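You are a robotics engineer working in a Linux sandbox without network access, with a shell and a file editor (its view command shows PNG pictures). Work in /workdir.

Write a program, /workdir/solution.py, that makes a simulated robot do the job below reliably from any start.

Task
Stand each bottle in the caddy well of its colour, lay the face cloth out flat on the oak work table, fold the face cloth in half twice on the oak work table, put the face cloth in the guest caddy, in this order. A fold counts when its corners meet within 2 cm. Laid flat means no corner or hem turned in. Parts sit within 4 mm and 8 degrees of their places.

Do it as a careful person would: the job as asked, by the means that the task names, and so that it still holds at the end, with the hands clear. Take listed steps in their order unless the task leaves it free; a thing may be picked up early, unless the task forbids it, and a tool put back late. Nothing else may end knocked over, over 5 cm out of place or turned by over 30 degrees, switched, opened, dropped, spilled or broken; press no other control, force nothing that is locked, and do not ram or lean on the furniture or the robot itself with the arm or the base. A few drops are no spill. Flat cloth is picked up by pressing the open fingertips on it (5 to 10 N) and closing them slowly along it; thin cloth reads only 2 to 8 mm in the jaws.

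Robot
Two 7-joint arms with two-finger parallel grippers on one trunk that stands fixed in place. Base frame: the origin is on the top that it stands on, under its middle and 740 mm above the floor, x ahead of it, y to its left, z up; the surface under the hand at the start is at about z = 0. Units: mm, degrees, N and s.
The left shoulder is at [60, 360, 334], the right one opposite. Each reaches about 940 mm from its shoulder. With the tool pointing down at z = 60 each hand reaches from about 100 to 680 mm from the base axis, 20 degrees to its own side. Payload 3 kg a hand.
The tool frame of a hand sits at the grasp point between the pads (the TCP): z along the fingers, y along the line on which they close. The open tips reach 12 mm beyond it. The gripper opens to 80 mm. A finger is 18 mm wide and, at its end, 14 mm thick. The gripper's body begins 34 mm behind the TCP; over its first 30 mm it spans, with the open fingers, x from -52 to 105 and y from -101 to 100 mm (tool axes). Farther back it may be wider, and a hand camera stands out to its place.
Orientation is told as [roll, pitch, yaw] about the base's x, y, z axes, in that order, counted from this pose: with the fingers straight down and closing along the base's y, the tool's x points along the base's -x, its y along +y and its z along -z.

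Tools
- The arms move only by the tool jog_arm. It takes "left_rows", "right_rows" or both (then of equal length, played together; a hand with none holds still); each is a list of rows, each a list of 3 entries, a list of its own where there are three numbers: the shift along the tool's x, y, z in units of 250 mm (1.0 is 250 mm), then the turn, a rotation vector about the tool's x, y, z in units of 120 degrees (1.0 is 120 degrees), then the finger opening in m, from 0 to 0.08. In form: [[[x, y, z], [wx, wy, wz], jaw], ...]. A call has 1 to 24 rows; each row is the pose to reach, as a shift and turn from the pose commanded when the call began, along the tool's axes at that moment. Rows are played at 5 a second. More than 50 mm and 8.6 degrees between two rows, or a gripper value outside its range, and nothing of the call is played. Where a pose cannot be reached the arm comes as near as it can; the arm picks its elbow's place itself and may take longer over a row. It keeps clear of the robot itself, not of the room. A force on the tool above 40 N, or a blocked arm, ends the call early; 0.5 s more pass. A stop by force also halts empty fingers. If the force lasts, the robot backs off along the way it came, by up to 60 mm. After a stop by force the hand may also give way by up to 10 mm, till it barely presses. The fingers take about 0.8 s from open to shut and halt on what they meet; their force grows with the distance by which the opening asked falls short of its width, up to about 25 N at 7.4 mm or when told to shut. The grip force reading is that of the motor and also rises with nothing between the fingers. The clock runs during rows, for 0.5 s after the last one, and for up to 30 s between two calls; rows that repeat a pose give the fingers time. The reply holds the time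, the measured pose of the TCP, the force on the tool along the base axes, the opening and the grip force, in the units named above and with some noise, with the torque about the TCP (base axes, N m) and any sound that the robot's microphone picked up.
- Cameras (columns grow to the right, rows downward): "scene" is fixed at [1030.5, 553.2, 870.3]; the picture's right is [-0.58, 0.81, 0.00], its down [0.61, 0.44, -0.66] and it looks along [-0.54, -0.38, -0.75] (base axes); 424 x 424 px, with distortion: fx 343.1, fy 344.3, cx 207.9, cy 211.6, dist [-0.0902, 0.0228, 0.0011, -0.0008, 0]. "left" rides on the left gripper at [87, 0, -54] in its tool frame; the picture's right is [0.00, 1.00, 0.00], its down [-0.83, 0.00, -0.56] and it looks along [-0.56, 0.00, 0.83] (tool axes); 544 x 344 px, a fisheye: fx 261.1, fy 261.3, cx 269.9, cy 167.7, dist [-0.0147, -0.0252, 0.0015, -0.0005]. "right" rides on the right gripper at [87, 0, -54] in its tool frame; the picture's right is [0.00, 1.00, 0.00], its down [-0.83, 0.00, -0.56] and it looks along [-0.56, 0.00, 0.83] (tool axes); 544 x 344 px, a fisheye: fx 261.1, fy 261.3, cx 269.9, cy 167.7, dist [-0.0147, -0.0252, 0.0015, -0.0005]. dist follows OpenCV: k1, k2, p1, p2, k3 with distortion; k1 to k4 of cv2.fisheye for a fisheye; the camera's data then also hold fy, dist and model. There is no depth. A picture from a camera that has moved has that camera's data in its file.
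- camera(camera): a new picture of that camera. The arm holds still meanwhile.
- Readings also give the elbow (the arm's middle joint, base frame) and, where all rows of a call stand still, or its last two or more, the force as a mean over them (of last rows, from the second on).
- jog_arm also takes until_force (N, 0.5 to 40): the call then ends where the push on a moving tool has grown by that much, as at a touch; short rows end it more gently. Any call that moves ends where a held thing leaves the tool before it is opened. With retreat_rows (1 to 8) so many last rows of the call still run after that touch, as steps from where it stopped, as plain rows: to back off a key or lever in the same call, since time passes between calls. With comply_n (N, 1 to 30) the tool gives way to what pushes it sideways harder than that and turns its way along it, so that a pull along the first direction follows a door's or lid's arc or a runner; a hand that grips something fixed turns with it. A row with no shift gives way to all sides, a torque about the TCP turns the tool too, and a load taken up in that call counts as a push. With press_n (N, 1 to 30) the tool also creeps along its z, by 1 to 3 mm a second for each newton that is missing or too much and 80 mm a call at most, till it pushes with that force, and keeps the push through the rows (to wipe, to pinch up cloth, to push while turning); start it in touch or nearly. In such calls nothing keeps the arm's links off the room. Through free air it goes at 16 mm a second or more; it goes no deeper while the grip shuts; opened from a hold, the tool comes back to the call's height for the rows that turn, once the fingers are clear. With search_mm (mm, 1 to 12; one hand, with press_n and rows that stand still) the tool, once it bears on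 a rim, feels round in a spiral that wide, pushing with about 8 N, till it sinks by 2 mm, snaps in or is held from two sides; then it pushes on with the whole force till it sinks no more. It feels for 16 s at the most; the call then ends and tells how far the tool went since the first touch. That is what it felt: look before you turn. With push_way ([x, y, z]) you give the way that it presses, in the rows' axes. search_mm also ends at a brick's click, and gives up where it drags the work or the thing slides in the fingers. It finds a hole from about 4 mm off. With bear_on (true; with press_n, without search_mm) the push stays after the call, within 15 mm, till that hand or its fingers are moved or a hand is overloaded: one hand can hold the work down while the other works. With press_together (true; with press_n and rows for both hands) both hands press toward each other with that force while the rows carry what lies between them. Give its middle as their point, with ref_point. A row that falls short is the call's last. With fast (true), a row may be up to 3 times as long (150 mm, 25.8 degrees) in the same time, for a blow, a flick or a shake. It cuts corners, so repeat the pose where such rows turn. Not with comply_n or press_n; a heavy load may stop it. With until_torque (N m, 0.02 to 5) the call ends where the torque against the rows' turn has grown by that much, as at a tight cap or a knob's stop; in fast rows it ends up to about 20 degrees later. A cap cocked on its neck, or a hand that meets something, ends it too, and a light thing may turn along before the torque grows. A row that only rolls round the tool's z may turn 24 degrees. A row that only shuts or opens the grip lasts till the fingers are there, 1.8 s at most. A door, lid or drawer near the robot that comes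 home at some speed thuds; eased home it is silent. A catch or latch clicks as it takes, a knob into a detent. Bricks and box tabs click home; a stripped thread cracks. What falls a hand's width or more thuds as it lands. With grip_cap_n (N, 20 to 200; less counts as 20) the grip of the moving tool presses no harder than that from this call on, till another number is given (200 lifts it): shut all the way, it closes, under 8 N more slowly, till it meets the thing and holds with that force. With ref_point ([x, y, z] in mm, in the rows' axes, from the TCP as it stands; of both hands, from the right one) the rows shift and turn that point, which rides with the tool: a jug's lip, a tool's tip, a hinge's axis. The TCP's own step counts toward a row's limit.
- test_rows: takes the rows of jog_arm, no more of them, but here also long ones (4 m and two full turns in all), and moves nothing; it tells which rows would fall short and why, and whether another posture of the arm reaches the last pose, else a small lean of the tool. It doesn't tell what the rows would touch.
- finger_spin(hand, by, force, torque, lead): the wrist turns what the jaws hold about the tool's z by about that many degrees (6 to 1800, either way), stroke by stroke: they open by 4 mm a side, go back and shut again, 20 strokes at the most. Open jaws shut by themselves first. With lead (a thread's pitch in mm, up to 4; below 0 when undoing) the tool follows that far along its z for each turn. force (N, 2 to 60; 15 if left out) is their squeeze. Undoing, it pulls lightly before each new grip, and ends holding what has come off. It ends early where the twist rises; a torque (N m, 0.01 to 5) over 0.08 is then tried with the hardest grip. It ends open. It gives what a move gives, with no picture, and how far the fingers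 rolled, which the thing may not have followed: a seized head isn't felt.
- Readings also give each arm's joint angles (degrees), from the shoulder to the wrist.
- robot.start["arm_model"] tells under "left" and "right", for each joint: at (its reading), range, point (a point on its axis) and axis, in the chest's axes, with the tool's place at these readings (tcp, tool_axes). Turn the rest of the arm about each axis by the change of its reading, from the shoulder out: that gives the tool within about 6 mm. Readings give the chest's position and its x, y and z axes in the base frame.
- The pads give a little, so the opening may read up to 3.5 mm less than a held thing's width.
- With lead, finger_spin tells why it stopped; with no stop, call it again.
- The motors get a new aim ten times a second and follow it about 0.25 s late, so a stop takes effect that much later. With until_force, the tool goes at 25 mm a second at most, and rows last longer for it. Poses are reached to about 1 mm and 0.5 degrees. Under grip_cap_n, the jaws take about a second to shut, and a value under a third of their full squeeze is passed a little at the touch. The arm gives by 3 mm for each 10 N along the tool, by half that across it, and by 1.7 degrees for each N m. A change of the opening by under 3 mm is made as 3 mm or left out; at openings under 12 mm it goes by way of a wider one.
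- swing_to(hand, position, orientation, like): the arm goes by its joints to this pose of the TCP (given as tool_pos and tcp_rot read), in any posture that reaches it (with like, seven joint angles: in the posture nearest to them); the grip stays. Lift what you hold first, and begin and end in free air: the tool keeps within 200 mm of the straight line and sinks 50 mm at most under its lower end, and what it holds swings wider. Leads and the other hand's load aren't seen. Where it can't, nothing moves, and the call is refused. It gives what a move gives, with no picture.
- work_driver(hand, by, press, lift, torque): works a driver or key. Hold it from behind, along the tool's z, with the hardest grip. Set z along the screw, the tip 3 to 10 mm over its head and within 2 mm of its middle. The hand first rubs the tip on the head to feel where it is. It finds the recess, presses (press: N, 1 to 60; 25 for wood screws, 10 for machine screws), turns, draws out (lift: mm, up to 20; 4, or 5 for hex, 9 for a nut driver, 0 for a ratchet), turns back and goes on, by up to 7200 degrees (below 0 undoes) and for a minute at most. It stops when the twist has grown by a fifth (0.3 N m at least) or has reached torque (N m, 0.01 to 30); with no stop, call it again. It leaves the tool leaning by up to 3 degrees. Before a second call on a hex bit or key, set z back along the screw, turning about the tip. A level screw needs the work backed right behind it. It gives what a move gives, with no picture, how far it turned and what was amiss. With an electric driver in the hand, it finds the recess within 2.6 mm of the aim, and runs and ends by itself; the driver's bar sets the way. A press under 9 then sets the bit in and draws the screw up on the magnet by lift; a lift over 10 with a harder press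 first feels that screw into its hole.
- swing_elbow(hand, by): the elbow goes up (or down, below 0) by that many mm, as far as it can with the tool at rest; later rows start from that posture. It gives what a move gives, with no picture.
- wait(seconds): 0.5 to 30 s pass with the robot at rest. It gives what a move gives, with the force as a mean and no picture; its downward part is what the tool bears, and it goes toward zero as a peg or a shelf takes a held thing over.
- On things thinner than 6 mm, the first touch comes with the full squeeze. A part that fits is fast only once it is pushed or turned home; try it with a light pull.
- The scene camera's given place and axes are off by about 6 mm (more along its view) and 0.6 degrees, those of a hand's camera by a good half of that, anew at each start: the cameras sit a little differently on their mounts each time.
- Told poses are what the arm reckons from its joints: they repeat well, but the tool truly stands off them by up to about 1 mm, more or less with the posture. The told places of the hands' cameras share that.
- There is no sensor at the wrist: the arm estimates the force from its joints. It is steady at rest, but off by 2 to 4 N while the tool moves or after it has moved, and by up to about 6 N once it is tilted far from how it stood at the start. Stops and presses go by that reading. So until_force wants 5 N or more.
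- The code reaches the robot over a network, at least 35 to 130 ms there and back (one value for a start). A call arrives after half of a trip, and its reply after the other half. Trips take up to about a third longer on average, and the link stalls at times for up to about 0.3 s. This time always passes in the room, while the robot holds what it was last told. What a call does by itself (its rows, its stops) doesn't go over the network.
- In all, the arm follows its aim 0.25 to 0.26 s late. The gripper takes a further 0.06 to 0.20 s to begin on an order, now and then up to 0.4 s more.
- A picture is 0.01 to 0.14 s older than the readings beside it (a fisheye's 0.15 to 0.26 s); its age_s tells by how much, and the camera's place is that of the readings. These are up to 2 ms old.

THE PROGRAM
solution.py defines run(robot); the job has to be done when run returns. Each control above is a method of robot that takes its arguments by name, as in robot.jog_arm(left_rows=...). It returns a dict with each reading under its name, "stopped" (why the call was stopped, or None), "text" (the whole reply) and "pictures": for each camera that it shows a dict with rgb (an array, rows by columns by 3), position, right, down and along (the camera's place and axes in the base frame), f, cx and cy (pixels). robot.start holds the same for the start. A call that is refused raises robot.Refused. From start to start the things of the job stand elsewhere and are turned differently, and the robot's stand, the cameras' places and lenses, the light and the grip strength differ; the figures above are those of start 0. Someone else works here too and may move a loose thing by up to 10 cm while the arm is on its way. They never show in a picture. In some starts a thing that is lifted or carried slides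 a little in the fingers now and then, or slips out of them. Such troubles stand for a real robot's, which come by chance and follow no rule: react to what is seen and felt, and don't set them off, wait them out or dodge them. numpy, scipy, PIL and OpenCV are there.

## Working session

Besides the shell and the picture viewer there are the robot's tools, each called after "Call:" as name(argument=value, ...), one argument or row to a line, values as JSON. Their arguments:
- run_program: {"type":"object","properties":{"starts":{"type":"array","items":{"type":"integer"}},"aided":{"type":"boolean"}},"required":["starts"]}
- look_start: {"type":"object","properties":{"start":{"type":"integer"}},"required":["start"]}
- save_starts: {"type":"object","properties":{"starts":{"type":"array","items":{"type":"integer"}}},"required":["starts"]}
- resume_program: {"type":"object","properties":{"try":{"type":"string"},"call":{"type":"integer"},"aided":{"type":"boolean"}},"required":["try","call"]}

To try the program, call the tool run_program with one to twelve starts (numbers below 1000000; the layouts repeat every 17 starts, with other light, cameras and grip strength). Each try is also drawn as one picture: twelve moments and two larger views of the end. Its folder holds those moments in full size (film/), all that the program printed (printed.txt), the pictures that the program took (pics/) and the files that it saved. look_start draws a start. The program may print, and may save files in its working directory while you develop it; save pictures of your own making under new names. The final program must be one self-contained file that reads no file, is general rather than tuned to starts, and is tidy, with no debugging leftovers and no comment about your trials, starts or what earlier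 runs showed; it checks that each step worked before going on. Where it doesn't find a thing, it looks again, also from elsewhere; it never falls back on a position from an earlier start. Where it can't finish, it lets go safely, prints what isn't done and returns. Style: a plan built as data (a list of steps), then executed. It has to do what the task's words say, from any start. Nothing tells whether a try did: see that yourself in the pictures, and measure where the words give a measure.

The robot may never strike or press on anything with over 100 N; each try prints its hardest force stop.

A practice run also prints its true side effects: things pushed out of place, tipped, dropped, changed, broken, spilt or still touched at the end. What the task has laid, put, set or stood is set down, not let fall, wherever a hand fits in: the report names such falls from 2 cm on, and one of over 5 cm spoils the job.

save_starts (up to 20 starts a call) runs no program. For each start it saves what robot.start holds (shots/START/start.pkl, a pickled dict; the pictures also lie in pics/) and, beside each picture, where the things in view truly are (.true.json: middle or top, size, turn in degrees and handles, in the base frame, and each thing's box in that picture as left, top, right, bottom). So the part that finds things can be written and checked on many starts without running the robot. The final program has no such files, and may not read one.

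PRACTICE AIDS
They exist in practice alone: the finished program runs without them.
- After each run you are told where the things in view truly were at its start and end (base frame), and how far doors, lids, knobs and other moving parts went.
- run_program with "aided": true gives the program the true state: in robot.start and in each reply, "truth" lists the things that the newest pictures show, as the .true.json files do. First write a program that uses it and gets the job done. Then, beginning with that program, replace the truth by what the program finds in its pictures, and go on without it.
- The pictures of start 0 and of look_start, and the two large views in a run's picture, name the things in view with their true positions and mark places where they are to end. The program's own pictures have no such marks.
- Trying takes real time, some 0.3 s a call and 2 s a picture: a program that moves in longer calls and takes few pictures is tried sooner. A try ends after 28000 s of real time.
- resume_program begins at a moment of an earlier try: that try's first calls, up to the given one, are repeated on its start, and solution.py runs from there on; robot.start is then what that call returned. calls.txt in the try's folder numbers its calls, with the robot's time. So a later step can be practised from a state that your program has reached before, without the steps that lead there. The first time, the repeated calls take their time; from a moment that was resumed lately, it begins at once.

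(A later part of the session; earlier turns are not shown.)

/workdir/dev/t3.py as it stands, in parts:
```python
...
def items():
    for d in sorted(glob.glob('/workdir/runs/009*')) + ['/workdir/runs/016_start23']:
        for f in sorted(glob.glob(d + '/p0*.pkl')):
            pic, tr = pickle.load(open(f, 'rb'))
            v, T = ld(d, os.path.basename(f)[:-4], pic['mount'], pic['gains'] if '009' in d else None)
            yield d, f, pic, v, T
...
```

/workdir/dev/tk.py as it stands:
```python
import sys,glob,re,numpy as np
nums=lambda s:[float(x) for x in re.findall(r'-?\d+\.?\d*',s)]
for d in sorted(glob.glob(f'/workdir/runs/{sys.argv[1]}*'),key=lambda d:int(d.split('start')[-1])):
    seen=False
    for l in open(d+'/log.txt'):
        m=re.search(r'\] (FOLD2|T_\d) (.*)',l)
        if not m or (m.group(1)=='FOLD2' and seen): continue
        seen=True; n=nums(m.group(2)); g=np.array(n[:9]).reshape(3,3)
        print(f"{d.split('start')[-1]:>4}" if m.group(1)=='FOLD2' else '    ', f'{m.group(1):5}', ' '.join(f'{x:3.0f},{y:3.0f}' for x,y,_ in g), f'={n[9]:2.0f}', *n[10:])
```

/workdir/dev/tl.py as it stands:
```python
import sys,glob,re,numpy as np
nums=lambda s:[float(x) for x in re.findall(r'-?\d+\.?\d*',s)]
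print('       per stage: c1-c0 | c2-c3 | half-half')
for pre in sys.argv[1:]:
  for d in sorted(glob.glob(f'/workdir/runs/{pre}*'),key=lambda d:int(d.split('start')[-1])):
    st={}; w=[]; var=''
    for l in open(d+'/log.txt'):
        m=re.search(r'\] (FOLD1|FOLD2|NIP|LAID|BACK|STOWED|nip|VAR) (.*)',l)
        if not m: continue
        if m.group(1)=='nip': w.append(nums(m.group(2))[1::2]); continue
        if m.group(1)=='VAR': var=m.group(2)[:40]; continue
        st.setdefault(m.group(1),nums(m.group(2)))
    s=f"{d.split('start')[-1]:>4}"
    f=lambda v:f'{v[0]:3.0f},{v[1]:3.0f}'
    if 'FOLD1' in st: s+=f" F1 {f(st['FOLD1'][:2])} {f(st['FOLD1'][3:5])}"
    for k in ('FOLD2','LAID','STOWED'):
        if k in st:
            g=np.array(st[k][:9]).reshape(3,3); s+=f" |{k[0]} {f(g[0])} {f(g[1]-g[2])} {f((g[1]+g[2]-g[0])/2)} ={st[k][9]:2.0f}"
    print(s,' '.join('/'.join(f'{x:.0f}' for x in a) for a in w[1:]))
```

Call:
run_program(
  starts=[6,7,8,9,10,11,12,13,14,15,16,17],
  aided=true,
)

```text
start 6: the program ran to its end; ended at 208 s after 97 calls; force stops 0; side effects: none; picture: runs/034_start6/film.png
truly, at the start (base frame, mm): after sun bottle middle [363.0, 325.0, 44.0], turned -102.0 degrees; bath foam bottle middle [443.0, 205.0, 44.0], turned -93.0 degrees; hand wash bottle middle [492.0, 422.0, 39.0], turned -167.0 degrees; bath salts bottle middle [363.0, 205.0, 37.0], turned -75.0 degrees; shampoo bottle middle [403.0, 265.0, 44.0], turned -66.0 degrees; face cloth middle [376.0, -90.0, 12.0], its own corners [[428.0, 26.0, 3.0], [343.0, 78.0, 3.0], [289.0, -205.0, 10.0], [402.0, -256.0, 6.0]], 42% lying open; oak work table top [353.0, -50.0, 0.0], turned -90.0 degrees; guest caddy top [340.0, -375.0, 5.0], turned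 -90.0 degrees; toiletries tray middle [403.0, 265.0, 6.0], turned -90.0 degrees; yellow t-shirt middle [641.0, -421.0, 32.0], its own corners (two of the hem, then the upper outer ends) [[562.0, -425.0, 1.0], [634.0, -417.0, 1.0], [690.0, -519.0, 1.0], [586.0, -344.0, 1.0]], the middle of its top edge [725.0, -443.0, 5.0], 20% lying open; guest caddy middle [378.0, -375.0, 14.0], turned -90.0 degrees
truly, at the end (base frame, mm): after sun bottle middle [363.0, 325.0, 44.0], turned -102.0 degrees; bath foam bottle middle [443.0, 205.0, 44.0], turned -93.0 degrees; hand wash bottle middle [492.0, 422.0, 39.0], turned -167.0 degrees; bath salts bottle middle [363.0, 205.0, 37.0], turned -75.0 degrees; shampoo bottle middle [403.0, 265.0, 44.0], turned -66.0 degrees; face cloth middle [334.0, -378.0, 19.0], its own corners [[259.0, -309.0, 8.0], [260.0, -318.0, 14.0], [256.0, -315.0, 20.0], [264.0, -318.0, 28.0]], 25% lying open; oak work table top [353.0, -50.0, 0.0], turned -90.0 degrees; guest caddy top [340.0, -375.0, 5.0], turned -90.0 degrees; guest caddy middle [378.0, -375.0, 14.0], turned -90.0 degrees; yellow t-shirt middle [641.0, -421.0, 32.0], its own corners (two of the hem, then the upper outer ends) [[562.0, -425.0, 1.0], [634.0, -417.0, 1.0], [690.0, -519.0, 1.0], [586.0, -344.0, 1.0]], the middle of its top edge [725.0, -443.0, 5.0], 20% lying open

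start 7: the program ran to its end; ended at 192 s after 89 calls; force stops 0; side effects: none; picture: runs/034_start7/film.png
truly, at the start (base frame, mm): after sun bottle middle [313.0, 275.0, 44.0], turned -102.0 degrees; bath foam bottle middle [393.0, 155.0, 44.0], turned -93.0 degrees; hand wash bottle middle [385.0, 368.0, 39.0], turned 127.0 degrees; bath salts bottle middle [313.0, 155.0, 37.0], turned -75.0 degrees; shampoo bottle middle [353.0, 215.0, 44.0], turned -66.0 degrees; face cloth middle [338.0, -141.0, 12.0], its own corners [[389.0, -24.0, 3.0], [303.0, 26.0, 3.0], [252.0, -257.0, 10.0], [365.0, -306.0, 6.0]], 42% lying open; oak work table top [303.0, -100.0, 0.0], turned -90.0 degrees; guest caddy top [290.0, -425.0, 5.0], turned -90.0 degrees; toiletries tray middle [353.0, 215.0, 6.0], turned -90.0 degrees
truly, at the end (base frame, mm): after sun bottle middle [313.0, 275.0, 44.0], turned -102.0 degrees; bath foam bottle middle [393.0, 155.0, 44.0], turned -93.0 degrees; hand wash bottle middle [385.0, 368.0, 39.0], turned 127.0 degrees; bath salts bottle middle [313.0, 155.0, 37.0], turned -75.0 degrees; shampoo bottle middle [353.0, 215.0, 44.0], turned -66.0 degrees; face cloth middle [291.0, -423.0, 18.0], its own corners [[222.0, -348.0, 8.0], [232.0, -340.0, 14.0], [230.0, -342.0, 20.0], [228.0, -351.0, 27.0]], 27% lying open; oak work table top [303.0, -100.0, 0.0], turned -90.0 degrees; guest caddy top [291.0, -425.0, 5.0], turned -90.0 degrees; guest caddy middle [328.0, -425.0, 14.0], turned -90.0 degrees; yellow t-shirt middle [591.0, -471.0, 32.0], its own corners (two of the hem, then the upper outer ends) [[512.0, -475.0, 1.0], [584.0, -467.0, 1.0], [640.0, -569.0, 1.0], [536.0, -394.0, 1.0]], the middle of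 its top edge [675.0, -493.0, 5.0], 20% lying open; clock case tray middle [503.0, -190.0, -180.0], turned -90.0 degrees; clock dial tray middle [503.0, -490.0, -180.0], turned -90.0 degrees

start 8: the program ran to its end; ended at 194 s after 89 calls; force stops 0; side effects: none; picture: runs/034_start8/film.png
truly, at the start (base frame, mm): after sun bottle middle [381.0, 283.0, 44.0], turned -106.0 degrees; bath foam bottle middle [452.0, 158.0, 44.0], turned -97.0 degrees; hand wash bottle middle [438.0, 283.0, 44.0], turned 102.0 degrees; bath salts bottle middle [373.0, 164.0, 37.0], turned -79.0 degrees; shampoo bottle middle [417.0, 221.0, 44.0], turned -70.0 degrees; face cloth middle [378.0, -87.0, 12.0], its own corners [[429.0, 29.0, 3.0], [344.0, 80.0, 4.0], [292.0, -203.0, 10.0], [412.0, -254.0, 3.0]], 43% lying open; oak work table top [353.0, -100.0, 0.0], turned -90.0 degrees; guest caddy top [340.0, -425.0, 5.0], turned -90.0 degrees; toiletries tray middle [417.0, 221.0, 6.0], turned -94.0 degrees
truly, at the end (base frame, mm): after sun bottle middle [381.0, 283.0, 44.0], turned -106.0 degrees; bath foam bottle middle [452.0, 158.0, 44.0], turned -97.0 degrees; hand wash bottle middle [438.0, 283.0, 44.0], turned 102.0 degrees; bath salts bottle middle [373.0, 164.0, 37.0], turned -79.0 degrees; shampoo bottle middle [417.0, 221.0, 44.0], turned -70.0 degrees; face cloth middle [342.0, -424.0, 18.0], its own corners [[274.0, -353.0, 8.0], [276.0, -352.0, 14.0], [272.0, -348.0, 20.0], [277.0, -360.0, 27.0]], 26% lying open; oak work table top [353.0, -100.0, 0.0], turned -90.0 degrees; guest caddy top [340.0, -425.0, 5.0], turned -90.0 degrees; guest caddy middle [378.0, -425.0, 14.0], turned -90.0 degrees; yellow t-shirt middle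 [641.0, -471.0, 32.0], its own corners (two of the hem, then the upper outer ends) [[562.0, -476.0, 1.0], [634.0, -467.0, 1.0], [690.0, -569.0, 1.0], [586.0, -394.0, 1.0]], the middle of its top edge [725.0, -493.0, 5.0], 20% lying open

start 9: the program ran to its end; ended at 196 s after 89 calls; force stops 0; side effects: none; picture: runs/034_start9/film.png
truly, at the start (base frame, mm): after sun bottle middle [313.0, 275.0, 44.0], turned -102.0 degrees; bath foam bottle middle [393.0, 155.0, 44.0], turned -93.0 degrees; hand wash bottle middle [454.0, 292.0, 39.0], turned 46.0 degrees; bath salts bottle middle [313.0, 155.0, 37.0], turned -75.0 degrees; shampoo bottle middle [353.0, 215.0, 44.0], turned -66.0 degrees; face cloth middle [322.0, -113.0, 12.0], its own corners [[381.0, -1.0, 3.0], [299.0, 56.0, 4.0], [228.0, -224.0, 10.0], [345.0, -283.0, 3.0]], 43% lying open; oak work table top [303.0, -100.0, 0.0], turned -90.0 degrees; guest caddy top [291.0, -425.0, 5.0], turned -90.0 degrees; toiletries tray middle [353.0, 215.0, 6.0], turned -90.0 degrees; yellow t-shirt middle [591.0, -471.0, 32.0], its own corners (two of the hem, then the upper outer ends) [[512.0, -475.0, 1.0], [584.0, -467.0, 1.0], [640.0, -569.0, 1.0], [536.0, -394.0, 1.0]], the middle of its top edge [675.0, -493.0, 5.0], 20% lying open; guest caddy middle [328.0, -425.0, 14.0], turned -90.0 degrees
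truly, at the end (base frame, mm): bath foam bottle middle [393.0, 155.0, 44.0], turned -93.0 degrees; hand wash bottle middle [454.0, 292.0, 39.0], turned 46.0 degrees; bath salts bottle middle [313.0, 155.0, 37.0], turned -75.0 degrees; shampoo bottle middle [353.0, 215.0, 44.0], turned -66.0 degrees; face cloth middle [292.0, -426.0, 19.0], its own corners [[220.0, -357.0, 8.0], [223.0, -358.0, 14.0], [227.0, -347.0, 17.0], [222.0, -359.0, 28.0]], 26% lying open; oak work table top [303.0, -100.0, 0.0], turned -90.0 degrees; guest caddy top [291.0, -425.0, 5.0], turned -90.0 degrees; guest caddy middle [328.0, -425.0, 14.0], turned -90.0 degrees; yellow t-shirt middle [591.0, -471.0, 32.0], its own corners (two of the hem, then the upper outer ends) [[512.0, -475.0, 1.0], [584.0, -467.0, 1.0], [640.0, -569.0, 1.0], [536.0, -394.0, 1.0]], the middle of its top edge [675.0, -493.0, 5.0], 20% lying open

start 10: the program ran to its end; ended at 213 s after 97 calls; force stops 0; side effects: none; picture: runs/034_start10/film.png
truly, at the start (base frame, mm): after sun bottle middle [320.0, 273.0, 44.0], turned -98.0 degrees; bath foam bottle middle [408.0, 158.0, 44.0], turned -89.0 degrees; hand wash bottle middle [403.0, 367.0, 39.0], turned -107.0 degrees; bath salts bottle middle [328.0, 153.0, 37.0], turned -71.0 degrees; shampoo bottle middle [364.0, 215.0, 44.0], turned -62.0 degrees; face cloth middle [323.0, -108.0, 12.0], its own corners [[375.0, 8.0, 3.0], [290.0, 60.0, 3.0], [236.0, -223.0, 10.0], [356.0, -275.0, 3.0]], 43% lying open; oak work table top [303.0, -100.0, 0.0], turned -90.0 degrees; guest caddy top [290.0, -425.0, 5.0], turned -90.0 degrees; toiletries tray middle [364.0, 215.0, 6.0], turned -86.0 degrees
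truly, at the end (base frame, mm): bath foam bottle middle [408.0, 158.0, 44.0], turned -89.0 degrees; hand wash bottle middle [403.0, 367.0, 39.0], turned -107.0 degrees; bath salts bottle middle [328.0, 153.0, 37.0], turned -71.0 degrees; shampoo bottle middle [364.0, 215.0, 44.0], turned -62.0 degrees; face cloth middle [287.0, -421.0, 18.0], its own corners [[216.0, -352.0, 8.0], [221.0, -354.0, 14.0], [223.0, -345.0, 18.0], [211.0, -356.0, 26.0]], 26% lying open; oak work table top [303.0, -100.0, 0.0], turned -90.0 degrees; guest caddy top [290.0, -425.0, 5.0], turned -90.0 degrees; guest caddy middle [328.0, -425.0, 14.0], turned -90.0 degrees; yellow t-shirt middle [591.0, -471.0, 32.0], its own corners (two of the hem, then the upper outer ends) [[512.0, -476.0, 1.0], [584.0, -467.0, 1.0], [640.0, -569.0, 1.0], [536.0, -394.0, 1.0]], the middle of its top edge [675.0, -493.0, 5.0], 20% lying open

start 11: the program ran to its end; ended at 209 s after 97 calls; force stops 0; side effects: none; picture: runs/034_start11/film.png
truly, at the start (base frame, mm): after sun bottle middle [313.0, 375.0, 44.0], turned -102.0 degrees; bath foam bottle middle [393.0, 255.0, 44.0], turned -93.0 degrees; hand wash bottle middle [382.0, 469.0, 39.0], turned 18.0 degrees; bath salts bottle middle [313.0, 255.0, 37.0], turned -75.0 degrees; shampoo bottle middle [353.0, 315.0, 44.0], turned -66.0 degrees; face cloth middle [311.0, -40.0, 12.0], its own corners [[367.0, 74.0, 3.0], [284.0, 128.0, 3.0], [222.0, -153.0, 10.0], [330.0, -206.0, 8.0]], 42% lying open; oak work table top [303.0, 0.0, 0.0], turned -90.0 degrees; guest caddy top [290.0, -325.0, 5.0], turned -90.0 degrees; toiletries tray middle [353.0, 315.0, 6.0], turned -90.0 degrees
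truly, at the end (base frame, mm): bath foam bottle middle [393.0, 255.0, 44.0], turned -93.0 degrees; hand wash bottle middle [382.0, 469.0, 39.0], turned 18.0 degrees; bath salts bottle middle [313.0, 255.0, 37.0], turned -75.0 degrees; shampoo bottle middle [353.0, 315.0, 44.0], turned -66.0 degrees; face cloth middle [294.0, -326.0, 19.0], its own corners [[232.0, -253.0, 8.0], [236.0, -251.0, 13.0], [236.0, -241.0, 16.0], [229.0, -251.0, 25.0]], 26% lying open; oak work table top [303.0, 0.0, 0.0], turned -90.0 degrees; guest caddy top [290.0, -325.0, 5.0], turned -90.0 degrees; guest caddy middle [328.0, -325.0, 14.0], turned -90.0 degrees; yellow t-shirt middle [591.0, -371.0, 32.0], its own corners (two of the hem, then the upper outer ends) [[512.0, -376.0, 1.0], [584.0, -367.0, 1.0], [640.0, -469.0, 1.0], [536.0, -294.0, 1.0]], the middle of its top edge [675.0, -393.0, 5.0], 20% lying open; toiletries tray middle [353.0, 315.0, 6.0], turned -90.0 degrees

start 12: the program ran to its end; ended at 197 s after 89 calls; force stops 0; side effects: none; picture: runs/034_start12/film.png
truly, at the start (base frame, mm): after sun bottle middle [325.0, 279.0, 44.0], turned -111.0 degrees; bath foam bottle middle [385.0, 148.0, 44.0], turned -102.0 degrees; hand wash bottle middle [438.0, 372.0, 39.0], turned 166.0 degrees; bath salts bottle middle [306.0, 161.0, 37.0], turned -84.0 degrees; shampoo bottle middle [355.0, 213.0, 44.0], turned -75.0 degrees; face cloth middle [327.0, -117.0, 12.0], its own corners [[385.0, -5.0, 3.0], [303.0, 51.0, 3.0], [234.0, -228.0, 10.0], [350.0, -286.0, 3.0]], 43% lying open; oak work table top [303.0, -100.0, 0.0], turned -90.0 degrees; guest caddy top [291.0, -425.0, 5.0], turned -90.0 degrees; toiletries tray middle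 [355.0, 213.0, 6.0], turned -99.0 degrees; yellow t-shirt middle [591.0, -471.0, 32.0], its own corners (two of the hem, then the upper outer ends) [[512.0, -475.0, 1.0], [584.0, -467.0, 1.0], [640.0, -569.0, 1.0], [536.0, -394.0, 1.0]], the middle of its top edge [675.0, -493.0, 5.0], 20% lying open; guest caddy middle [328.0, -425.0, 14.0], turned -90.0 degrees; clock case tray middle [503.0, -190.0, -180.0], turned -90.0 degrees
truly, at the end (base frame, mm): after sun bottle middle [325.0, 279.0, 44.0], turned -111.0 degrees; bath foam bottle middle [384.0, 147.0, 44.0], turned -106.0 degrees; hand wash bottle middle [438.0, 372.0, 39.0], turned 166.0 degrees; bath salts bottle middle [306.0, 161.0, 37.0], turned -84.0 degrees; shampoo bottle middle [355.0, 213.0, 44.0], turned -75.0 degrees; face cloth middle [291.0, -419.0, 19.0], its own corners [[220.0, -352.0, 8.0], [230.0, -345.0, 12.0], [229.0, -340.0, 18.0], [219.0, -346.0, 26.0]], 27% lying open; oak work table top [303.0, -100.0, 0.0], turned -90.0 degrees; guest caddy top [291.0, -425.0, 5.0], turned -90.0 degrees; guest caddy middle [328.0, -425.0, 14.0], turned -90.0 degrees; yellow t-shirt middle [591.0, -471.0, 32.0], its own corners (two of the hem, then the upper outer ends) [[512.0, -475.0, 1.0], [584.0, -467.0, 1.0], [640.0, -569.0, 1.0], [536.0, -394.0, 1.0]], the middle of its top edge [675.0, -493.0, 5.0], 20% lying open; clock case tray middle [503.0, -190.0, -180.0], turned -90.0 degrees; clock dial tray middle [503.0, -490.0, -180.0], turned -90.0 degrees

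start 13: the program ran to its end; ended at 197 s after 89 calls; force stops 0; side effects: none; picture: runs/034_start13/film.png
truly, at the start (base frame, mm): after sun bottle middle [302.0, 277.0, 44.0], turned -84.0 degrees; bath foam bottle middle [415.0, 187.0, 44.0], turned -75.0 degrees; hand wash bottle middle [357.0, 299.0, 44.0], turned 132.0 degrees; bath salts bottle middle [339.0, 162.0, 37.0], turned -57.0 degrees; shampoo bottle middle [359.0, 232.0, 44.0], turned -48.0 degrees; face cloth middle [356.0, -128.0, 12.0], its own corners [[411.0, -14.0, 3.0], [327.0, 40.0, 3.0], [266.0, -241.0, 10.0], [385.0, -296.0, 3.0]], 43% lying open; oak work table top [303.0, -100.0, 0.0], turned -90.0 degrees; guest caddy top [291.0, -425.0, 5.0], turned -90.0 degrees; toiletries tray middle [359.0, 232.0, 6.0], turned -72.0 degrees
truly, at the end (base frame, mm): after sun bottle middle [302.0, 277.0, 44.0], turned -84.0 degrees; bath foam bottle middle [415.0, 187.0, 44.0], turned -75.0 degrees; hand wash bottle middle [357.0, 299.0, 44.0], turned 132.0 degrees; bath salts bottle middle [339.0, 162.0, 37.0], turned -57.0 degrees; shampoo bottle middle [359.0, 232.0, 44.0], turned -48.0 degrees; face cloth middle [289.0, -425.0, 19.0], its own corners [[214.0, -359.0, 8.0], [221.0, -355.0, 15.0], [215.0, -357.0, 20.0], [217.0, -360.0, 28.0]], 24% lying open; oak work table top [303.0, -100.0, 0.0], turned -90.0 degrees; guest caddy top [290.0, -425.0, 5.0], turned -90.0 degrees; guest caddy middle [328.0, -425.0, 14.0], turned -90.0 degrees; yellow t-shirt middle [591.0, -471.0, 32.0], its own corners (two of the hem, then the upper outer ends) [[512.0, -475.0, 1.0], [584.0, -467.0, 1.0], [640.0, -569.0, 1.0], [536.0, -394.0, 1.0]], the middle of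 its top edge [675.0, -493.0, 5.0], 20% lying open

start 14: the program ran to its end; ended at 191 s after 95 calls; force stops 0; side effects: none; picture: runs/034_start14/film.png
truly, at the start (base frame, mm): after sun bottle middle [325.0, 373.0, 44.0], turned -96.0 degrees; bath foam bottle middle [416.0, 261.0, 44.0], turned -87.0 degrees; hand wash bottle middle [432.0, 456.0, 39.0], turned 152.0 degrees; bath salts bottle middle [337.0, 253.0, 37.0], turned -69.0 degrees; shampoo bottle middle [371.0, 317.0, 44.0], turned -60.0 degrees; face cloth middle [378.0, -9.0, 12.0], its own corners [[415.0, 112.0, 3.0], [324.0, 153.0, 3.0], [307.0, -135.0, 10.0], [432.0, -171.0, 3.0]], 43% lying open; oak work table top [303.0, 0.0, 0.0], turned -90.0 degrees; guest caddy top [290.0, -325.0, 5.0], turned -90.0 degrees; toiletries tray middle [371.0, 317.0, 6.0], turned -84.0 degrees
truly, at the end (base frame, mm): after sun bottle middle [325.0, 373.0, 44.0], turned -96.0 degrees; bath foam bottle middle [416.0, 261.0, 44.0], turned -87.0 degrees; hand wash bottle middle [432.0, 456.0, 39.0], turned 152.0 degrees; bath salts bottle middle [337.0, 253.0, 37.0], turned -69.0 degrees; shampoo bottle middle [371.0, 317.0, 44.0], turned -60.0 degrees; face cloth middle [292.0, -322.0, 18.0], its own corners [[221.0, -259.0, 8.0], [222.0, -257.0, 13.0], [224.0, -244.0, 15.0], [215.0, -256.0, 25.0]], 27% lying open; oak work table top [303.0, 0.0, 0.0], turned -90.0 degrees; guest caddy top [290.0, -325.0, 5.0], turned -90.0 degrees; guest caddy middle [328.0, -325.0, 14.0], turned -90.0 degrees; yellow t-shirt middle [591.0, -371.0, 32.0], its own corners (two of the hem, then the upper outer ends) [[512.0, -376.0, 1.0], [584.0, -367.0, 1.0], [640.0, -469.0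, 1.0], [536.0, -294.0, 1.0]], the middle of its top edge [675.0, -393.0, 5.0], 20% lying open; clock case tray middle [503.0, -90.0, -180.0], turned -90.0 degrees; clock dial tray middle [503.0, -390.0, -180.0], turned -90.0 degrees; toiletries tray middle [371.0, 317.0, 6.0], turned -84.0 degrees

start 15: the program ran to its end; ended at 192 s after 89 calls; force stops 0; side effects: none; picture: runs/034_start15/film.png
truly, at the start (base frame, mm): after sun bottle middle [313.0, 275.0, 44.0], turned -102.0 degrees; bath foam bottle middle [393.0, 155.0, 44.0], turned -93.0 degrees; hand wash bottle middle [354.0, 347.0, 39.0], turned 39.0 degrees; bath salts bottle middle [313.0, 155.0, 37.0], turned -75.0 degrees; shampoo bottle middle [353.0, 215.0, 44.0], turned -66.0 degrees; face cloth middle [345.0, -77.0, 12.0], its own corners [[398.0, 38.0, 3.0], [313.0, 91.0, 3.0], [257.0, -191.0, 10.0], [376.0, -245.0, 3.0]], 42% lying open; oak work table top [303.0, -100.0, 0.0], turned -90.0 degrees; guest caddy top [291.0, -425.0, 5.0], turned -90.0 degrees; toiletries tray middle [353.0, 215.0, 6.0], turned -90.0 degrees; yellow t-shirt middle [591.0, -471.0, 32.0], its own corners (two of the hem, then the upper outer ends) [[512.0, -475.0, 1.0], [584.0, -467.0, 1.0], [640.0, -569.0, 1.0], [536.0, -394.0, 1.0]], the middle of its top edge [675.0, -493.0, 5.0], 20% lying open
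truly, at the end (base frame, mm): bath foam bottle middle [393.0, 155.0, 44.0], turned -93.0 degrees; bath salts bottle middle [313.0, 155.0, 37.0], turned -75.0 degrees; shampoo bottle middle [353.0, 215.0, 44.0], turned -66.0 degrees; face cloth middle [288.0, -428.0, 18.0], its own corners [[218.0, -357.0, 8.0], [221.0, -362.0, 14.0], [224.0, -347.0, 12.0], [219.0, -357.0, 26.0]], 26% lying open; oak work table top [303.0, -100.0, 0.0], turned -90.0 degrees; guest caddy top [291.0, -425.0, 5.0], turned -90.0 degrees; guest caddy middle [328.0, -425.0, 14.0], turned -90.0 degrees; yellow t-shirt middle [591.0, -471.0, 32.0], its own corners (two of the hem, then the upper outer ends) [[512.0, -475.0, 1.0], [584.0, -467.0, 1.0], [640.0, -569.0, 1.0], [536.0, -394.0, 1.0]], the middle of its top edge [675.0, -493.0, 5.0], 20% lying open

start 16: the program ran to its end; ended at 176 s after 79 calls; force stops 0; side effects: none; picture: runs/034_start16/film.png
truly, at the start (base frame, mm): after sun bottle middle [306.0, 375.0, 44.0], turned -101.0 degrees; bath foam bottle middle [388.0, 257.0, 44.0], turned -92.0 degrees; hand wash bottle middle [454.0, 372.0, 39.0], turned -108.0 degrees; bath salts bottle middle [308.0, 255.0, 37.0], turned -74.0 degrees; shampoo bottle middle [347.0, 316.0, 44.0], turned -65.0 degrees; face cloth middle [375.0, -4.0, 12.0], its own corners [[428.0, 111.0, 3.0], [343.0, 164.0, 3.0], [288.0, -119.0, 10.0], [407.0, -172.0, 3.0]], 42% lying open; oak work table top [303.0, 0.0, 0.0], turned -90.0 degrees; guest caddy top [290.0, -325.0, 5.0], turned -90.0 degrees; toiletries tray middle [347.0, 316.0, 6.0], turned -89.0 degrees
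truly, at the end (base frame, mm): after sun bottle middle [306.0, 375.0, 44.0], turned -101.0 degrees; bath foam bottle middle [388.0, 257.0, 44.0], turned -92.0 degrees; hand wash bottle middle [454.0, 372.0, 39.0], turned -108.0 degrees; bath salts bottle middle [308.0, 255.0, 37.0], turned -74.0 degrees; shampoo bottle middle [347.0, 316.0, 44.0], turned -65.0 degrees; face cloth middle [293.0, -325.0, 18.0], its own corners [[224.0, -254.0, 8.0], [235.0, -242.0, 12.0], [226.0, -247.0, 19.0], [228.0, -252.0, 27.0]], 27% lying open; oak work table top [303.0, 0.0, 0.0], turned -90.0 degrees; guest caddy top [290.0, -325.0, 5.0], turned -90.0 degrees; guest caddy middle [328.0, -325.0, 14.0], turned -90.0 degrees; yellow t-shirt middle [591.0, -371.0, 32.0], its own corners (two of the hem, then the upper outer ends) [[512.0, -376.0, 1.0], [584.0, -367.0, 1.0], [640.0, -469.0, 1.0], [536.0, -294.0, 1.0]], the middle of its top edge [675.0, -393.0, 5.0], 20% lying open; clock case tray middle [503.0, -90.0, -180.0], turned -90.0 degrees; clock dial tray middle [503.0, -390.0, -180.0], turned -90.0 degrees; toiletries tray middle [347.0, 316.0, 6.0], turned -89.0 degrees

start 17: the program ran to its end; ended at 185 s after 87 calls; force stops 0; side effects: none; picture: runs/034_start17/film.png
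truly, at the start (base frame, mm): after sun bottle middle [363.0, 375.0, 44.0], turned -102.0 degrees; bath foam bottle middle [443.0, 255.0, 44.0], turned -93.0 degrees; hand wash bottle middle [504.0, 411.0, 39.0], turned 60.0 degrees; bath salts bottle middle [363.0, 255.0, 37.0], turned -75.0 degrees; shampoo bottle middle [403.0, 315.0, 44.0], turned -66.0 degrees; face cloth middle [416.0, -17.0, 12.0], its own corners [[471.0, 97.0, 3.0], [387.0, 151.0, 3.0], [327.0, -131.0, 10.0], [445.0, -185.0, 3.0]], 43% lying open; oak work table top [353.0, 0.0, 0.0], turned -90.0 degrees; guest caddy top [340.0, -325.0, 5.0], turned -90.0 degrees; toiletries tray middle [403.0, 315.0, 6.0], turned -90.0 degrees; yellow t-shirt middle [641.0, -371.0, 32.0], its own corners (two of the hem, then the upper outer ends) [[562.0, -376.0, 1.0], [634.0, -367.0, 1.0], [690.0, -469.0, 1.0], [586.0, -294.0, 1.0]], the middle of its top edge [725.0, -393.0, 5.0], 20% lying open
truly, at the end (base frame, mm): after sun bottle middle [363.0, 375.0, 44.0], turned -102.0 degrees; bath foam bottle middle [443.0, 255.0, 44.0], turned -93.0 degrees; hand wash bottle middle [504.0, 411.0, 39.0], turned 60.0 degrees; bath salts bottle middle [363.0, 255.0, 37.0], turned -75.0 degrees; shampoo bottle middle [403.0, 315.0, 44.0], turned -66.0 degrees; face cloth middle [337.0, -322.0, 18.0], its own corners [[263.0, -259.0, 8.0], [269.0, -251.0, 14.0], [272.0, -242.0, 17.0], [266.0, -252.0, 27.0]], 27% lying open; oak work table top [353.0, 0.0, 0.0], turned -90.0 degrees; guest caddy top [340.0, -325.0, 5.0], turned -90.0 degrees; guest caddy middle [378.0, -325.0, 14.0], turned -90.0 degrees; yellow t-shirt middle [641.0, -371.0, 32.0], its own corners (two of the hem, then the upper outer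 ends) [[562.0, -376.0, 1.0], [634.0, -367.0, 1.0], [690.0, -469.0, 1.0], [586.0, -294.0, 1.0]], the middle of its top edge [725.0, -393.0, 5.0], 20% lying open; clock case tray middle [553.0, -90.0, -180.0], turned -90.0 degrees; clock dial tray middle [553.0, -390.0, -180.0], turned -90.0 degrees; case ring middle [637.0, -40.0, -170.0], turned -90.0 degrees; toiletries tray middle [403.0, 315.0, 6.0], turned -90.0 degrees
```

```bash
cd /workdir; python3 dev/tl.py 034; python3 dev/tk.py 034 | grep -B1 "T_[12]" | grep -v "^--"
```

```text
       per stage: c1-c0 | c2-c3 | half-half
   6 F1  -2,  6 -12, 12 |F  -1,  6 -15,  1   8,  4 =17 |L   5,-11 -14,  3   8,-11 =25 |S   2, -9 -13,  0   4, -4 =14 3/6 8 12
   7 F1   2,  1  -2, 13 |F   0,  1  -3,  6   6,  4 = 9 |L  12, -6   1, 12   4,-11 =22 |S  10,  8   2,  9   2, -2 =13 4/4 9 11
   8 F1  -4,  1  -1,  7 |F  -4,  1  -8,  6   2,  2 =10 |L   6, -6  -7, 15   0,-12 =24 |S   2,  1  -5, 12  -0, -2 =13 3/7 9 12
   9 F1  -1,  3  -2,  9 |F  -1,  3  -1,  9   3,  7 =13 |L   4, -6   3, 15   6, -4 =16 |S   3, -1   5, 12   3,  4 =13 7/6 9 10
  10 F1   0,  0   1, 10 |F   0, -1   3, 11   2,  5 =12 |L  10,-13   9, 15   4, -8 =22 |S   6, -2   9, 14  -0, -1 =17 7/7 8 11
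  11 F1  -3,  2  -2, 10 |F  -3,  3  -3, 11   3,  5 =12 |L   6, -8   6, 17   2, -6 =18 |S   4,  2   7, 15  -2,  2 =17 7/6 7 10
  12 F1   3,  5   0, 12 |F   4,  5   3,  7   2,  6 =13 |L  14, -5   9, 16   4, -8 =19 |S  10,  7  10,  6  -1,  6 =15 3/3 7 10
  13 F1   4,  7  -2, 13 |F   3,  7  -3, -1   1,  5 =10 |L  10, -2  -3,  3   0,-12 =17 |S   7,  4  -2,  3  -2, -2 = 8 3/7 8 11
  14 F1  -3,  1  -1, 10 |F  -2,  1   1, 11   2,  5 =11 |L   4, -7   4, 16   2, -6 =17 |S   2, -1   5, 17  -0,  0 =18 8/4 8 9
  15 F1  -2,  0  -2,  9 |F  -3,  1  -2,  9   4,  9 =14 |L   4,-12   4, 16   6, -3 =18 |S   3, -5   5, 10   2,  8 =15 8/6 7 10
  16 F1   3,  7  -6, 15 |F   4,  8  -6, -3   3,  8 =16 |L  13,  4  -5,  7   0, -8 =14 |S  11, 12  -2,  5  -2, -2 =16 3/8 8 12
  17 F1   1,  1   0, 10 |F  -1,  2  -2, 10   4,  7 =13 |L  10, -7   4, 15   6, -4 =17 |S   6,  7   5, 13   2,  4 =16 8/6 7 11
     T_0     2, -9  -1, -8  12, -8 =14
     T_1     1, -9  -3, -6   5, -9 =10 -10.8 0.0 4.8
     T_0     6, -2   7,  5  -2, -9 =17
     T_1     5, -2   7,  7  -5, -4 =16 0.0 9.6 2.9
     T_0     4,  2   4, 10  -3, -5 =17
     T_1     4,  2   4, 12  -3,  2 =13 0.0 10.8 2.3
     T_0     2, -1   3,  8  -2, -9 =18
     T_1     1,  1   4, 13  -4,  0 =15 0.0 13.2 3.5
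     T_2     1,  2   3, 15  -6,  3 =15 0.0 8.4 4.0
     T_0     6,  7   8, 14   3,  1 =16
     T_1     6,  8   9, 17   3,  7 =19 0.0 8.4 3.8
```

```bash
cd /workdir; cat > dev/rg.py <<'E'
import sys,glob,re,numpy as np
np.set_printoptions(precision=1,suppress=True,linewidth=200)
nums=lambda s:[float(x) for x in re.findall(r'-?\d+\.?\d*',s)]
PAR={'028':(27,32,9),'029':(27,32,9),'030':(27,32,9),'032':(30,34,9),'033':(25,29,8),'034':(25,29,8)}
for a in sys.argv[1:]:
    k,*v=a.split(','); PAR[k]=tuple(map(float,v))
rows=[]
for pre,(L,R,off) in PAR.items():
  for d in sorted(glob.glob(f'/workdir/runs/{pre}*')):
    st={}; w=[]; zs=[]
    for l in open(d+'/log.txt'):
        m=re.search(r'\] (FOLD1|FOLD2|NIP|LAID|BACK|STOWED|nip) (.*)',l)
        if not m: continue
        if m.group(1)=='nip':
            if 'FOLD1' not in st: w=nums(m.group(2))
            continue
        st.setdefault(m.group(1),nums(m.group(2)))
    if 'FOLD1' not in st: continue
    f=st['FOLD1']; wl,wr=w[1],w[3]
    r=[wl,wr,w[0],w[2],f[0]-(L-25)-6*(wl<3.6),f[1]-(off-8),f[2],f[3]-(R-29)-6*(wr<3.6),f[4]-(off-8),f[5]]
    if 'FOLD2' in st: g=np.array(st['FOLD2'][:9]).reshape(3,3); r+=[(g[1]-g[2])[0]-(R-29),(g[1]-g[2])[1]+(off-8)]
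    else: r+=[np.nan]*2
    rows.append(r)
A=np.array(rows); A=A[np.lexsort((A[:,1],A[:,0]>4.6))]
print('wl wr zl zr | Lx Ly Lz | Rx Ry Rz | F2 dx dy   (as if 25,29,8, no thin comp)')
for r in A: print('%4.1f %4.1f %4.1f %4.1f | %3.0f %3.0f %3.0f | %3.0f %3.0f %3.0f | %3.0f %3.0f'%tuple(r))
E
grep -h "off=" runs/028_start0/solution.py runs/029_start12/solution.py runs/029_start13/solution.py | cut -c1-200; python3 dev/rg.py
```

```text
P = dict(left=28, right=34, thin=6, off=7, wide=-1, z=28, arc=80, short2=30, off2=2, share=0.44, twist=0, z2=38, arc2=80, high=75, end=-6, back=28, low=36, nip=SPINE, rel=-0.3)
    P.update(dict(left=27, right=32, off=9, off2=3, short2=32))
P = dict(left=28, right=34, thin=6, off=7, wide=-1, z=28, arc=80, short2=30, off2=2, share=0.44, twist=0, z2=38, arc2=80, high=75, end=-6, back=28, low=36, nip=SPINE, rel=-0.3)
    P.update(dict(left=27, right=32, off=9, off2=2, short2=30, back=22, low=32, nip=SPINE, high=78, end=-6))
P = dict(left=28, right=34, thin=6, off=7, wide=-1, z=28, arc=80, short2=30, off2=2, share=0.44, twist=0, z2=38, arc2=80, high=75, end=-6, back=28, low=36, nip=SPINE, rel=-0.3)
    P.update(dict(left=27, right=32, off=9, off2=2, short2=30, back=22, low=32, nip=SPINE, high=78, end=-6))
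wl wr zl zr | Lx Ly Lz | Rx Ry Rz | F2 dx dy   (as if 25,29,8, no thin comp)
 2.9  2.9 16.0 15.3 |  -8   3  11 | -12   9   6 |  -7   3
 2.9  2.9 16.2 16.8 |  -8   4  11 | -14  11   6 | -10   3
 3.1  3.1 15.9 16.2 |  -7   6  10 | -18   9   4 | -15   6
 3.1  3.1 16.6 16.4 |  -3   5   8 | -16  15   4 | -12   1
 3.1  3.1 14.8 16.9 |  -7  -1   9 |  -3  14   8 |   4   7
 2.9  3.1 16.4 14.9 |  -3   5  10 |  -6  12   6 |   3   7
 4.3  3.2 16.7 15.6 |  -4   4  11 |  -3   7   6 |  -5   4
 3.0  3.2 14.6 15.4 | -10   0  10 |  -8   7   6 |  -4   8
 2.9  3.2 15.6 15.9 |  -7   5  11 | -20  14   4 | -19   0
 3.0  3.3 15.0 15.9 |  -7   3  10 | -14   9   6 | -11   5
 3.1  3.4 15.3 17.0 |  -8   0   8 |  -1   7   6 |  -2   6
 2.6  3.4 16.1 14.9 |  -7   2  11 | -19   8   2 | -10  11
 2.9  4.0 15.4 15.1 |  -8   5   7 |  -5  10  15 | nan nan
 4.4  4.2 17.0 15.6 |   2   1  14 |  -2  13  16 |  -3   6
 3.0  6.0 15.1 15.1 |  -4   3  15 |   1   8  15 |  -2   9
 2.7  6.3 15.3 16.8 | -10   2   6 |  -1   8   7 |  -2  10
 4.6  6.3 17.4 15.0 |  -1   3  11 |  -2   9  16 |  -4   7
 2.9  6.5 15.4 16.3 | -10   3   8 |  -9  10   6 | -16   3
 2.9  6.5 15.6 15.8 |  -8   6   6 | -12  12   2 | -15   1
 2.8  6.6 16.7 15.6 |  -5   7   9 | -12  11   4 | -14   3
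 2.9  6.8 15.1 16.1 | -10   2   8 |  -2   9   6 | nan nan
 3.0  6.8 15.5 15.2 |  -2   7  12 |  -2  13   6 |  -3  -1
 3.1  7.1 15.2 16.4 | -10   1   6 |  -1   7   6 |  -8   6
 3.0  7.6 15.5 16.3 | -11   0   9 |  -5   8   6 | nan nan
 3.0  7.6 16.4 15.8 |  -3   7   9 |  -6  15   5 |  -6  -3
 3.0  8.6 15.3 15.4 |  -8   0  11 |   0  10   6 |   3  12
 8.1  3.9 15.6 15.0 |  -3   1   9 |  -1  10  17 |   1  11
 8.2  4.0 15.5 14.2 |  -1   5   9 |  -3  11  15 |  -4   8
 7.6  4.0 16.0 15.2 |  -1   3   9 |  -5   8  16 | nan nan
 7.3  4.1 16.4 14.9 |  -2   5   8 |  -5  11  16 |  -6   7
 8.5  4.1 15.6 15.6 |   0   1  12 | -12   7   6 | -14   5
 7.8  4.1 16.2 15.0 |   1   5  10 |   0  10  16 | nan nan
 8.2  4.4 16.3 15.1 |   1   5  13 |  -3   9  17 |  -5   7
 8.5  5.4 15.6 15.7 |  -5   3   9 |  -7   9   6 | -11   5
 5.3  5.6 17.2 15.2 |   0   3  12 |  -5  10  16 |  -4   9
 5.5  5.6 16.3 16.1 |  -1   7   9 |  -5  13   4 | -19  -4
 7.6  5.7 16.2 14.9 |   1   6  10 |  -4  12  16 |  -6   4
 7.3  5.7 15.9 14.8 |   0   4  12 |  -4  11  16 |  -7   5
 8.4  5.7 15.4 14.9 |  -2   0  11 |  -2   9  16 |  -2   9
 7.3  5.7 16.3 14.9 |  -1   3   8 |  -2   9  16 |  -1   9
 7.9  5.8 16.1 14.9 |   2   3  10 |  -3   9  16 |  -5   5
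 7.8  5.8 16.0 14.7 |  -4   4  10 |  -4   9  15 |  -5   8
 8.1  5.8 15.5 14.9 |   1   1  12 |   0  10  17 |  -2  10
 5.6  6.0 16.5 16.8 |  -3   4   8 | -16  13   3 | -20   0
 8.4  6.0 16.0 14.9 |  -1   3  11 |  -2  12  15 |  -3   9
 6.4  6.1 16.6 14.6 |  -1   4  10 |  -4  10  16 |  -4   9
 8.2  6.1 15.5 15.6 |   2   3  13 |  -3  11  15 |  -4   9
 7.3  6.1 16.1 14.9 |  -3   2   8 |  -2  10  15 |  -3  11
 7.8  6.2 16.2 14.8 |  -1   1  11 |  -1  10  15 |   0  13
 8.1  6.2 15.0 15.7 |  -2   3  11 |  -1  11  16 |  -4   5
 7.6  6.3 16.0 14.8 |  -1   3   9 |  -3  10  15 |  -3   8
 8.4  6.5 16.1 15.0 |  -3   2   8 |  -4   8  16 |  -4  10
 8.7  6.5 15.5 15.0 |  -5  -1   9 |  -2   7  16 |  -2  12
 7.9  6.5 15.7 14.7 |   0   2  11 |  -5  11  15 |  -5   9
 5.1  6.6 18.6 15.1 |  -1   1   8 |  -2  10  16 |  -1  11
 5.7  6.8 17.1 14.8 |   2   5  13 |  -2  12  16 |  -5   4
 5.5  6.8 18.1 15.0 |  -2   4  11 |  -3  10  15 | nan nan
 5.8  6.9 17.1 15.1 |   4   4  11 |  -1  18   8 |   5   6
 7.4  6.9 16.8 16.4 |   0   0   7 |   1  10   7 |   3  11
 7.0  8.2 16.6 15.8 |  -4   2  10 |  -6  11   6 | -10   3
```

```bash
cd /workdir; cat > dev/rg2.py <<'E'
import sys,glob,re,ast,numpy as np
nums=lambda s:[float(x) for x in re.findall(r'-?\d+\.?\d*',s)]
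rows=[]
for pre in sys.argv[1:]:
  for d in sorted(glob.glob(f'/workdir/runs/{pre}*')):
    nips=[];q=None;f=None
    for l in open(d+'/log.txt'):
        if '] nip' in l: nips.append(nums(l.split('nip')[1])); qq=q
        if '] quad' in l: q=nums(l.split('quad')[1])
        if '] FOLD1' in l: f=nums(l.split('FOLD1')[1]); break
    if not f: continue
    m=np.array(qq[:8]).reshape(4,2); t=np.array(qq[13:25]).reshape(4,3)
    w=nips[-1]; s=nips[-2]
    rows.append((w[1],w[3],w[0],w[2],s[1],s[3],t[1,2],t[2,2],*(m[2]-t[1,:2]),*(m[1]-t[2,:2]),t[1,0],t[2,0],t[1,1]-t[2,1],f[3],f[5],int(d.split('start')[-1]),int(pre)))
A=np.array(rows); A=A[np.argsort(A[:,-2]%17*100+A[:,-2]+A[:,-1]/100)]
print('wl wr zl zr | spread wl wr | c1z c2z | errL errR | c1x c2x width| Rx Rz start run')
for r in A: print('%4.1f %4.1f %4.1f %4.1f | %4.1f %4.1f | %2.0f %2.0f | %3.0f %3.0f  %3.0f %3.0f | %3.0f %3.0f %3.0f | %3.0f %3.0f | %d %d'%tuple(r))
E
python3 dev/rg2.py 028 029 030 032 033 034
```

```text
wl wr zl zr | spread wl wr | c1z c2z | errL errR | c1x c2x width| Rx Rz start run
 8.2  4.4 16.3 15.1 | 11.2  6.8 |  9  3 |   4   2   -1   0 | 664 658 300 |   0  17 | 0 28
 7.0  8.2 16.6 15.8 | 11.0  3.0 |  9  4 |   2   3   -1   0 | 667 658 297 |  -1   6 | 0 32
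 5.5  6.8 18.1 15.0 |  9.9  6.8 |  8  4 |   0   2    0   0 | 671 657 297 |  -3  15 | 0 33
 3.0  6.0 15.1 15.1 |  6.4  5.5 |  5  4 |   3   4   -1   0 | 671 656 297 |   4  15 | 17 29
 8.1  5.8 15.5 14.9 |  4.1  6.2 |  5  3 |   3   4   -3  -0 | 670 658 298 |   0  17 | 17 34
 8.4  6.5 16.1 15.0 |  4.3  6.9 | 10  4 |   3   2    0   1 | 668 655 295 |  -1  16 | 1 28
 5.8  6.9 17.1 15.1 | 10.8  6.1 | 10  4 |   3   2    1  -0 | 664 657 296 |   4   8 | 1 32
 3.0  7.6 15.5 16.3 |  6.3  6.7 |  6  4 |   1   2   -1  -1 | 669 657 297 |  -5   6 | 1 33
 8.5  5.4 15.6 15.7 |  4.5  6.7 |  7  3 |   2   0    2  -2 | 670 661 296 |  -4   6 | 18 29
 2.9  2.9 16.0 15.3 |  4.0  5.8 |  7  3 |   2   1    0  -2 | 672 657 297 |  -3   6 | 2 28
 2.9  2.9 16.2 16.8 |  4.0  5.8 |  7  4 |   2   2    0  -2 | 672 657 297 |  -3   6 | 2 32
 7.6  4.0 16.0 15.2 |  5.8  6.8 |  6  3 |   2   2    2  -2 | 675 669 293 |  -5  16 | 2 33
 2.6  3.4 16.1 14.9 |  6.0  2.9 |  6  4 |   1   1    1  -3 | 675 659 296 | -10   2 | 19 29
 7.9  5.8 16.1 14.9 |  4.2  7.4 | 10  3 |   3   1    1  -1 | 682 663 297 |   0  16 | 3 28
 7.3  4.1 16.4 14.9 |  4.2  7.0 | 12  3 |   4   2   -0  -3 | 677 658 295 |   0  16 | 3 32
 7.8  4.1 16.2 15.0 |  6.0  7.4 | 12  3 |   6   2    1  -4 | 671 664 293 |   0  16 | 3 33
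 5.1  6.6 18.6 15.1 |  4.3  7.4 | 13  3 |   5   2    0  -3 | 677 661 294 |   1  16 | 20 29
 2.9  6.5 15.4 16.3 |  4.3  4.7 |  8  4 |   1   2   -0  -1 | 673 655 295 |  -6   6 | 4 28
 2.9  3.2 15.6 15.9 |  4.3  5.0 |  7  4 |   2   2    0   1 | 673 657 297 |  -9   4 | 4 32
 2.9  4.0 15.4 15.1 |  4.3  7.2 |  6  3 |   2   2    1  -1 | 671 664 296 |  -5  15 | 4 33
 3.1  3.1 15.9 16.2 |  4.7  5.9 |  7  4 |   1   1   -1  -1 | 674 658 296 |  -9   4 | 21 29
 8.7  6.5 15.5 15.0 |  4.4  3.2 |  7  4 |   2   3   -0  -0 | 672 656 297 |   1  16 | 5 28
 4.6  6.3 17.4 15.0 |  4.2  6.7 |  7  3 |   1   3   -0  -1 | 674 659 295 |   3  16 | 5 32
 2.9  6.8 15.1 16.1 |  6.8  3.0 |  6  4 |   0   2   -1   0 | 674 659 297 |  -2   6 | 5 33
 3.0  3.3 15.0 15.9 |  4.5  3.3 |  7  3 |   1   4   -0   1 | 674 659 296 |  -5   6 | 22 29
 7.8  6.2 16.2 14.8 |  7.2  6.4 |  8  3 |   1   2   -1  -1 | 671 658 296 |   2  15 | 6 28
 8.4  6.0 16.0 14.9 |  7.4  7.3 |  7  3 |   1   3   -0  -1 | 672 660 297 |   3  15 | 6 32
 2.9  6.5 15.6 15.8 |  6.0  6.3 | 11  3 |   3   1    1  -2 | 671 668 297 | -12   2 | 6 34
 8.2  4.0 15.5 14.2 |  6.2  6.5 | 11  3 |   3   2    0  -2 | 674 666 295 |   0  15 | 23 29
 8.1  6.2 15.0 15.7 |  6.5  7.0 |  8  3 |   1   2   -1  -1 | 675 660 299 |   2  16 | 7 28
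 3.1  3.1 14.8 16.9 |  6.5  2.9 | 10  4 |   2   2    0  -2 | 673 655 298 |   8   8 | 7 32
 4.4  4.2 17.0 15.6 |  6.8  7.3 |  7  3 |  -0   2   -2  -2 | 676 662 298 |  -2  16 | 7 34
 5.5  5.6 16.3 16.1 |  7.9  3.2 |  7  4 |   0   3    1  -1 | 674 668 298 |  -2   4 | 24 30
 3.1  3.4 15.3 17.0 |  6.5  7.8 | 11  4 |   5   3   -0  -1 | 670 656 298 |   8   6 | 8 28
 8.5  4.1 15.6 15.6 | 11.2  3.1 | 10  3 |   4   4    0  -2 | 670 655 295 |  -7   6 | 8 32
 3.1  7.1 15.2 16.4 |  6.5  7.5 | 11  3 |   4   3    2   0 | 672 658 298 |  -1   6 | 8 34
 5.7  6.8 17.1 14.8 |  7.8  3.6 |  8  3 |   3   2   -2  -1 | 671 657 299 |   1  16 | 25 30
 7.6  5.7 16.2 14.9 |  4.3  7.0 | 12  3 |   3   2    1  -3 | 672 666 294 |  -1  16 | 9 28
 7.3  5.7 15.9 14.8 |  4.1  6.5 | 10  3 |   3   2    1  -3 | 675 670 295 |   1  16 | 9 32
 7.3  5.7 16.3 14.9 |  6.2  7.0 | 12  3 |   5   2    0  -3 | 672 668 295 |  -2  16 | 9 34
 6.4  6.1 16.6 14.6 |  4.2  6.2 |  8  3 |   2   2   -1  -2 | 671 663 297 |  -1  16 | 26 30
 4.3  3.2 16.7 15.6 |  6.8  5.3 |  7  4 |   2   5    1  -1 | 671 658 296 |   6   6 | 10 28
 5.6  6.0 16.5 16.8 |  6.0  6.4 | 10  4 |   4   4    1   0 | 671 655 296 | -11   3 | 10 32
 7.4  6.9 16.8 16.4 |  6.0  2.9 | 11  4 |   4   4    1   1 | 673 658 294 |   1   7 | 10 34
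 7.9  6.5 15.7 14.7 |  7.2  7.6 |  7  3 |   2   3    1  -2 | 681 668 293 |  -2  15 | 27 30
 7.6  6.3 16.0 14.8 |  6.1  7.1 | 12  3 |   2   1   -2  -3 | 671 664 296 |   0  15 | 11 28
 7.8  5.8 16.0 14.7 |  4.3  7.5 |  9  3 |   2   1   -2  -3 | 672 666 296 |   1  15 | 11 32
 7.3  6.1 16.1 14.9 |  4.2  7.0 | 11  3 |   4   2   -1  -1 | 674 664 297 |  -2  15 | 11 34
 3.1  3.1 16.6 16.4 |  6.1  7.5 | 12  4 |   4   3    1  -2 | 672 655 295 |  -7   4 | 28 30
 2.8  6.6 16.7 15.6 |  4.4  4.4 | 11  4 |   3   3    0  -1 | 672 657 295 |  -9   4 | 12 29
 2.9  3.1 16.4 14.9 |  4.2  5.2 | 10  3 |   4   4   -1  -1 | 673 660 296 |   0   6 | 12 34
 8.2  6.1 15.5 15.6 |  8.2  8.2 |  8  3 |   3   3    0  -2 | 675 663 295 |   0  15 | 29 30
 3.0  3.2 14.6 15.4 |  7.2  3.0 |  6  4 |  -0   2    0  -1 | 675 659 297 |   1   6 | 13 29
 3.0  6.8 15.5 15.2 |  6.8  3.2 |  7  4 |   1   2   -0  -1 | 672 657 296 |  -2   6 | 13 34
 2.7  6.3 15.3 16.8 |  9.6  4.5 |  9  4 |   1   2   -0  -1 | 667 656 298 |   2   7 | 14 29
 8.1  3.9 15.6 15.0 |  9.6  4.5 |  9  3 |   2   1   -1  -2 | 673 659 296 |  -1  17 | 14 34
 5.3  5.6 17.2 15.2 |  6.4  7.5 |  6  3 |   2   3    2  -2 | 674 664 296 |  -2  16 | 15 29
 8.4  5.7 15.4 14.9 |  6.4  5.0 |  7  3 |   3   3    2  -2 | 673 665 293 |  -2  16 | 15 34
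 3.0  8.6 15.3 15.4 |  6.3  3.3 |  6  4 |   1   4   -1   0 | 671 657 295 |   3   6 | 16 29
 3.0  7.6 16.4 15.8 | 11.6  7.6 | 10  4 |   3   4    2  -0 | 666 664 298 |  -6   5 | 16 34
```

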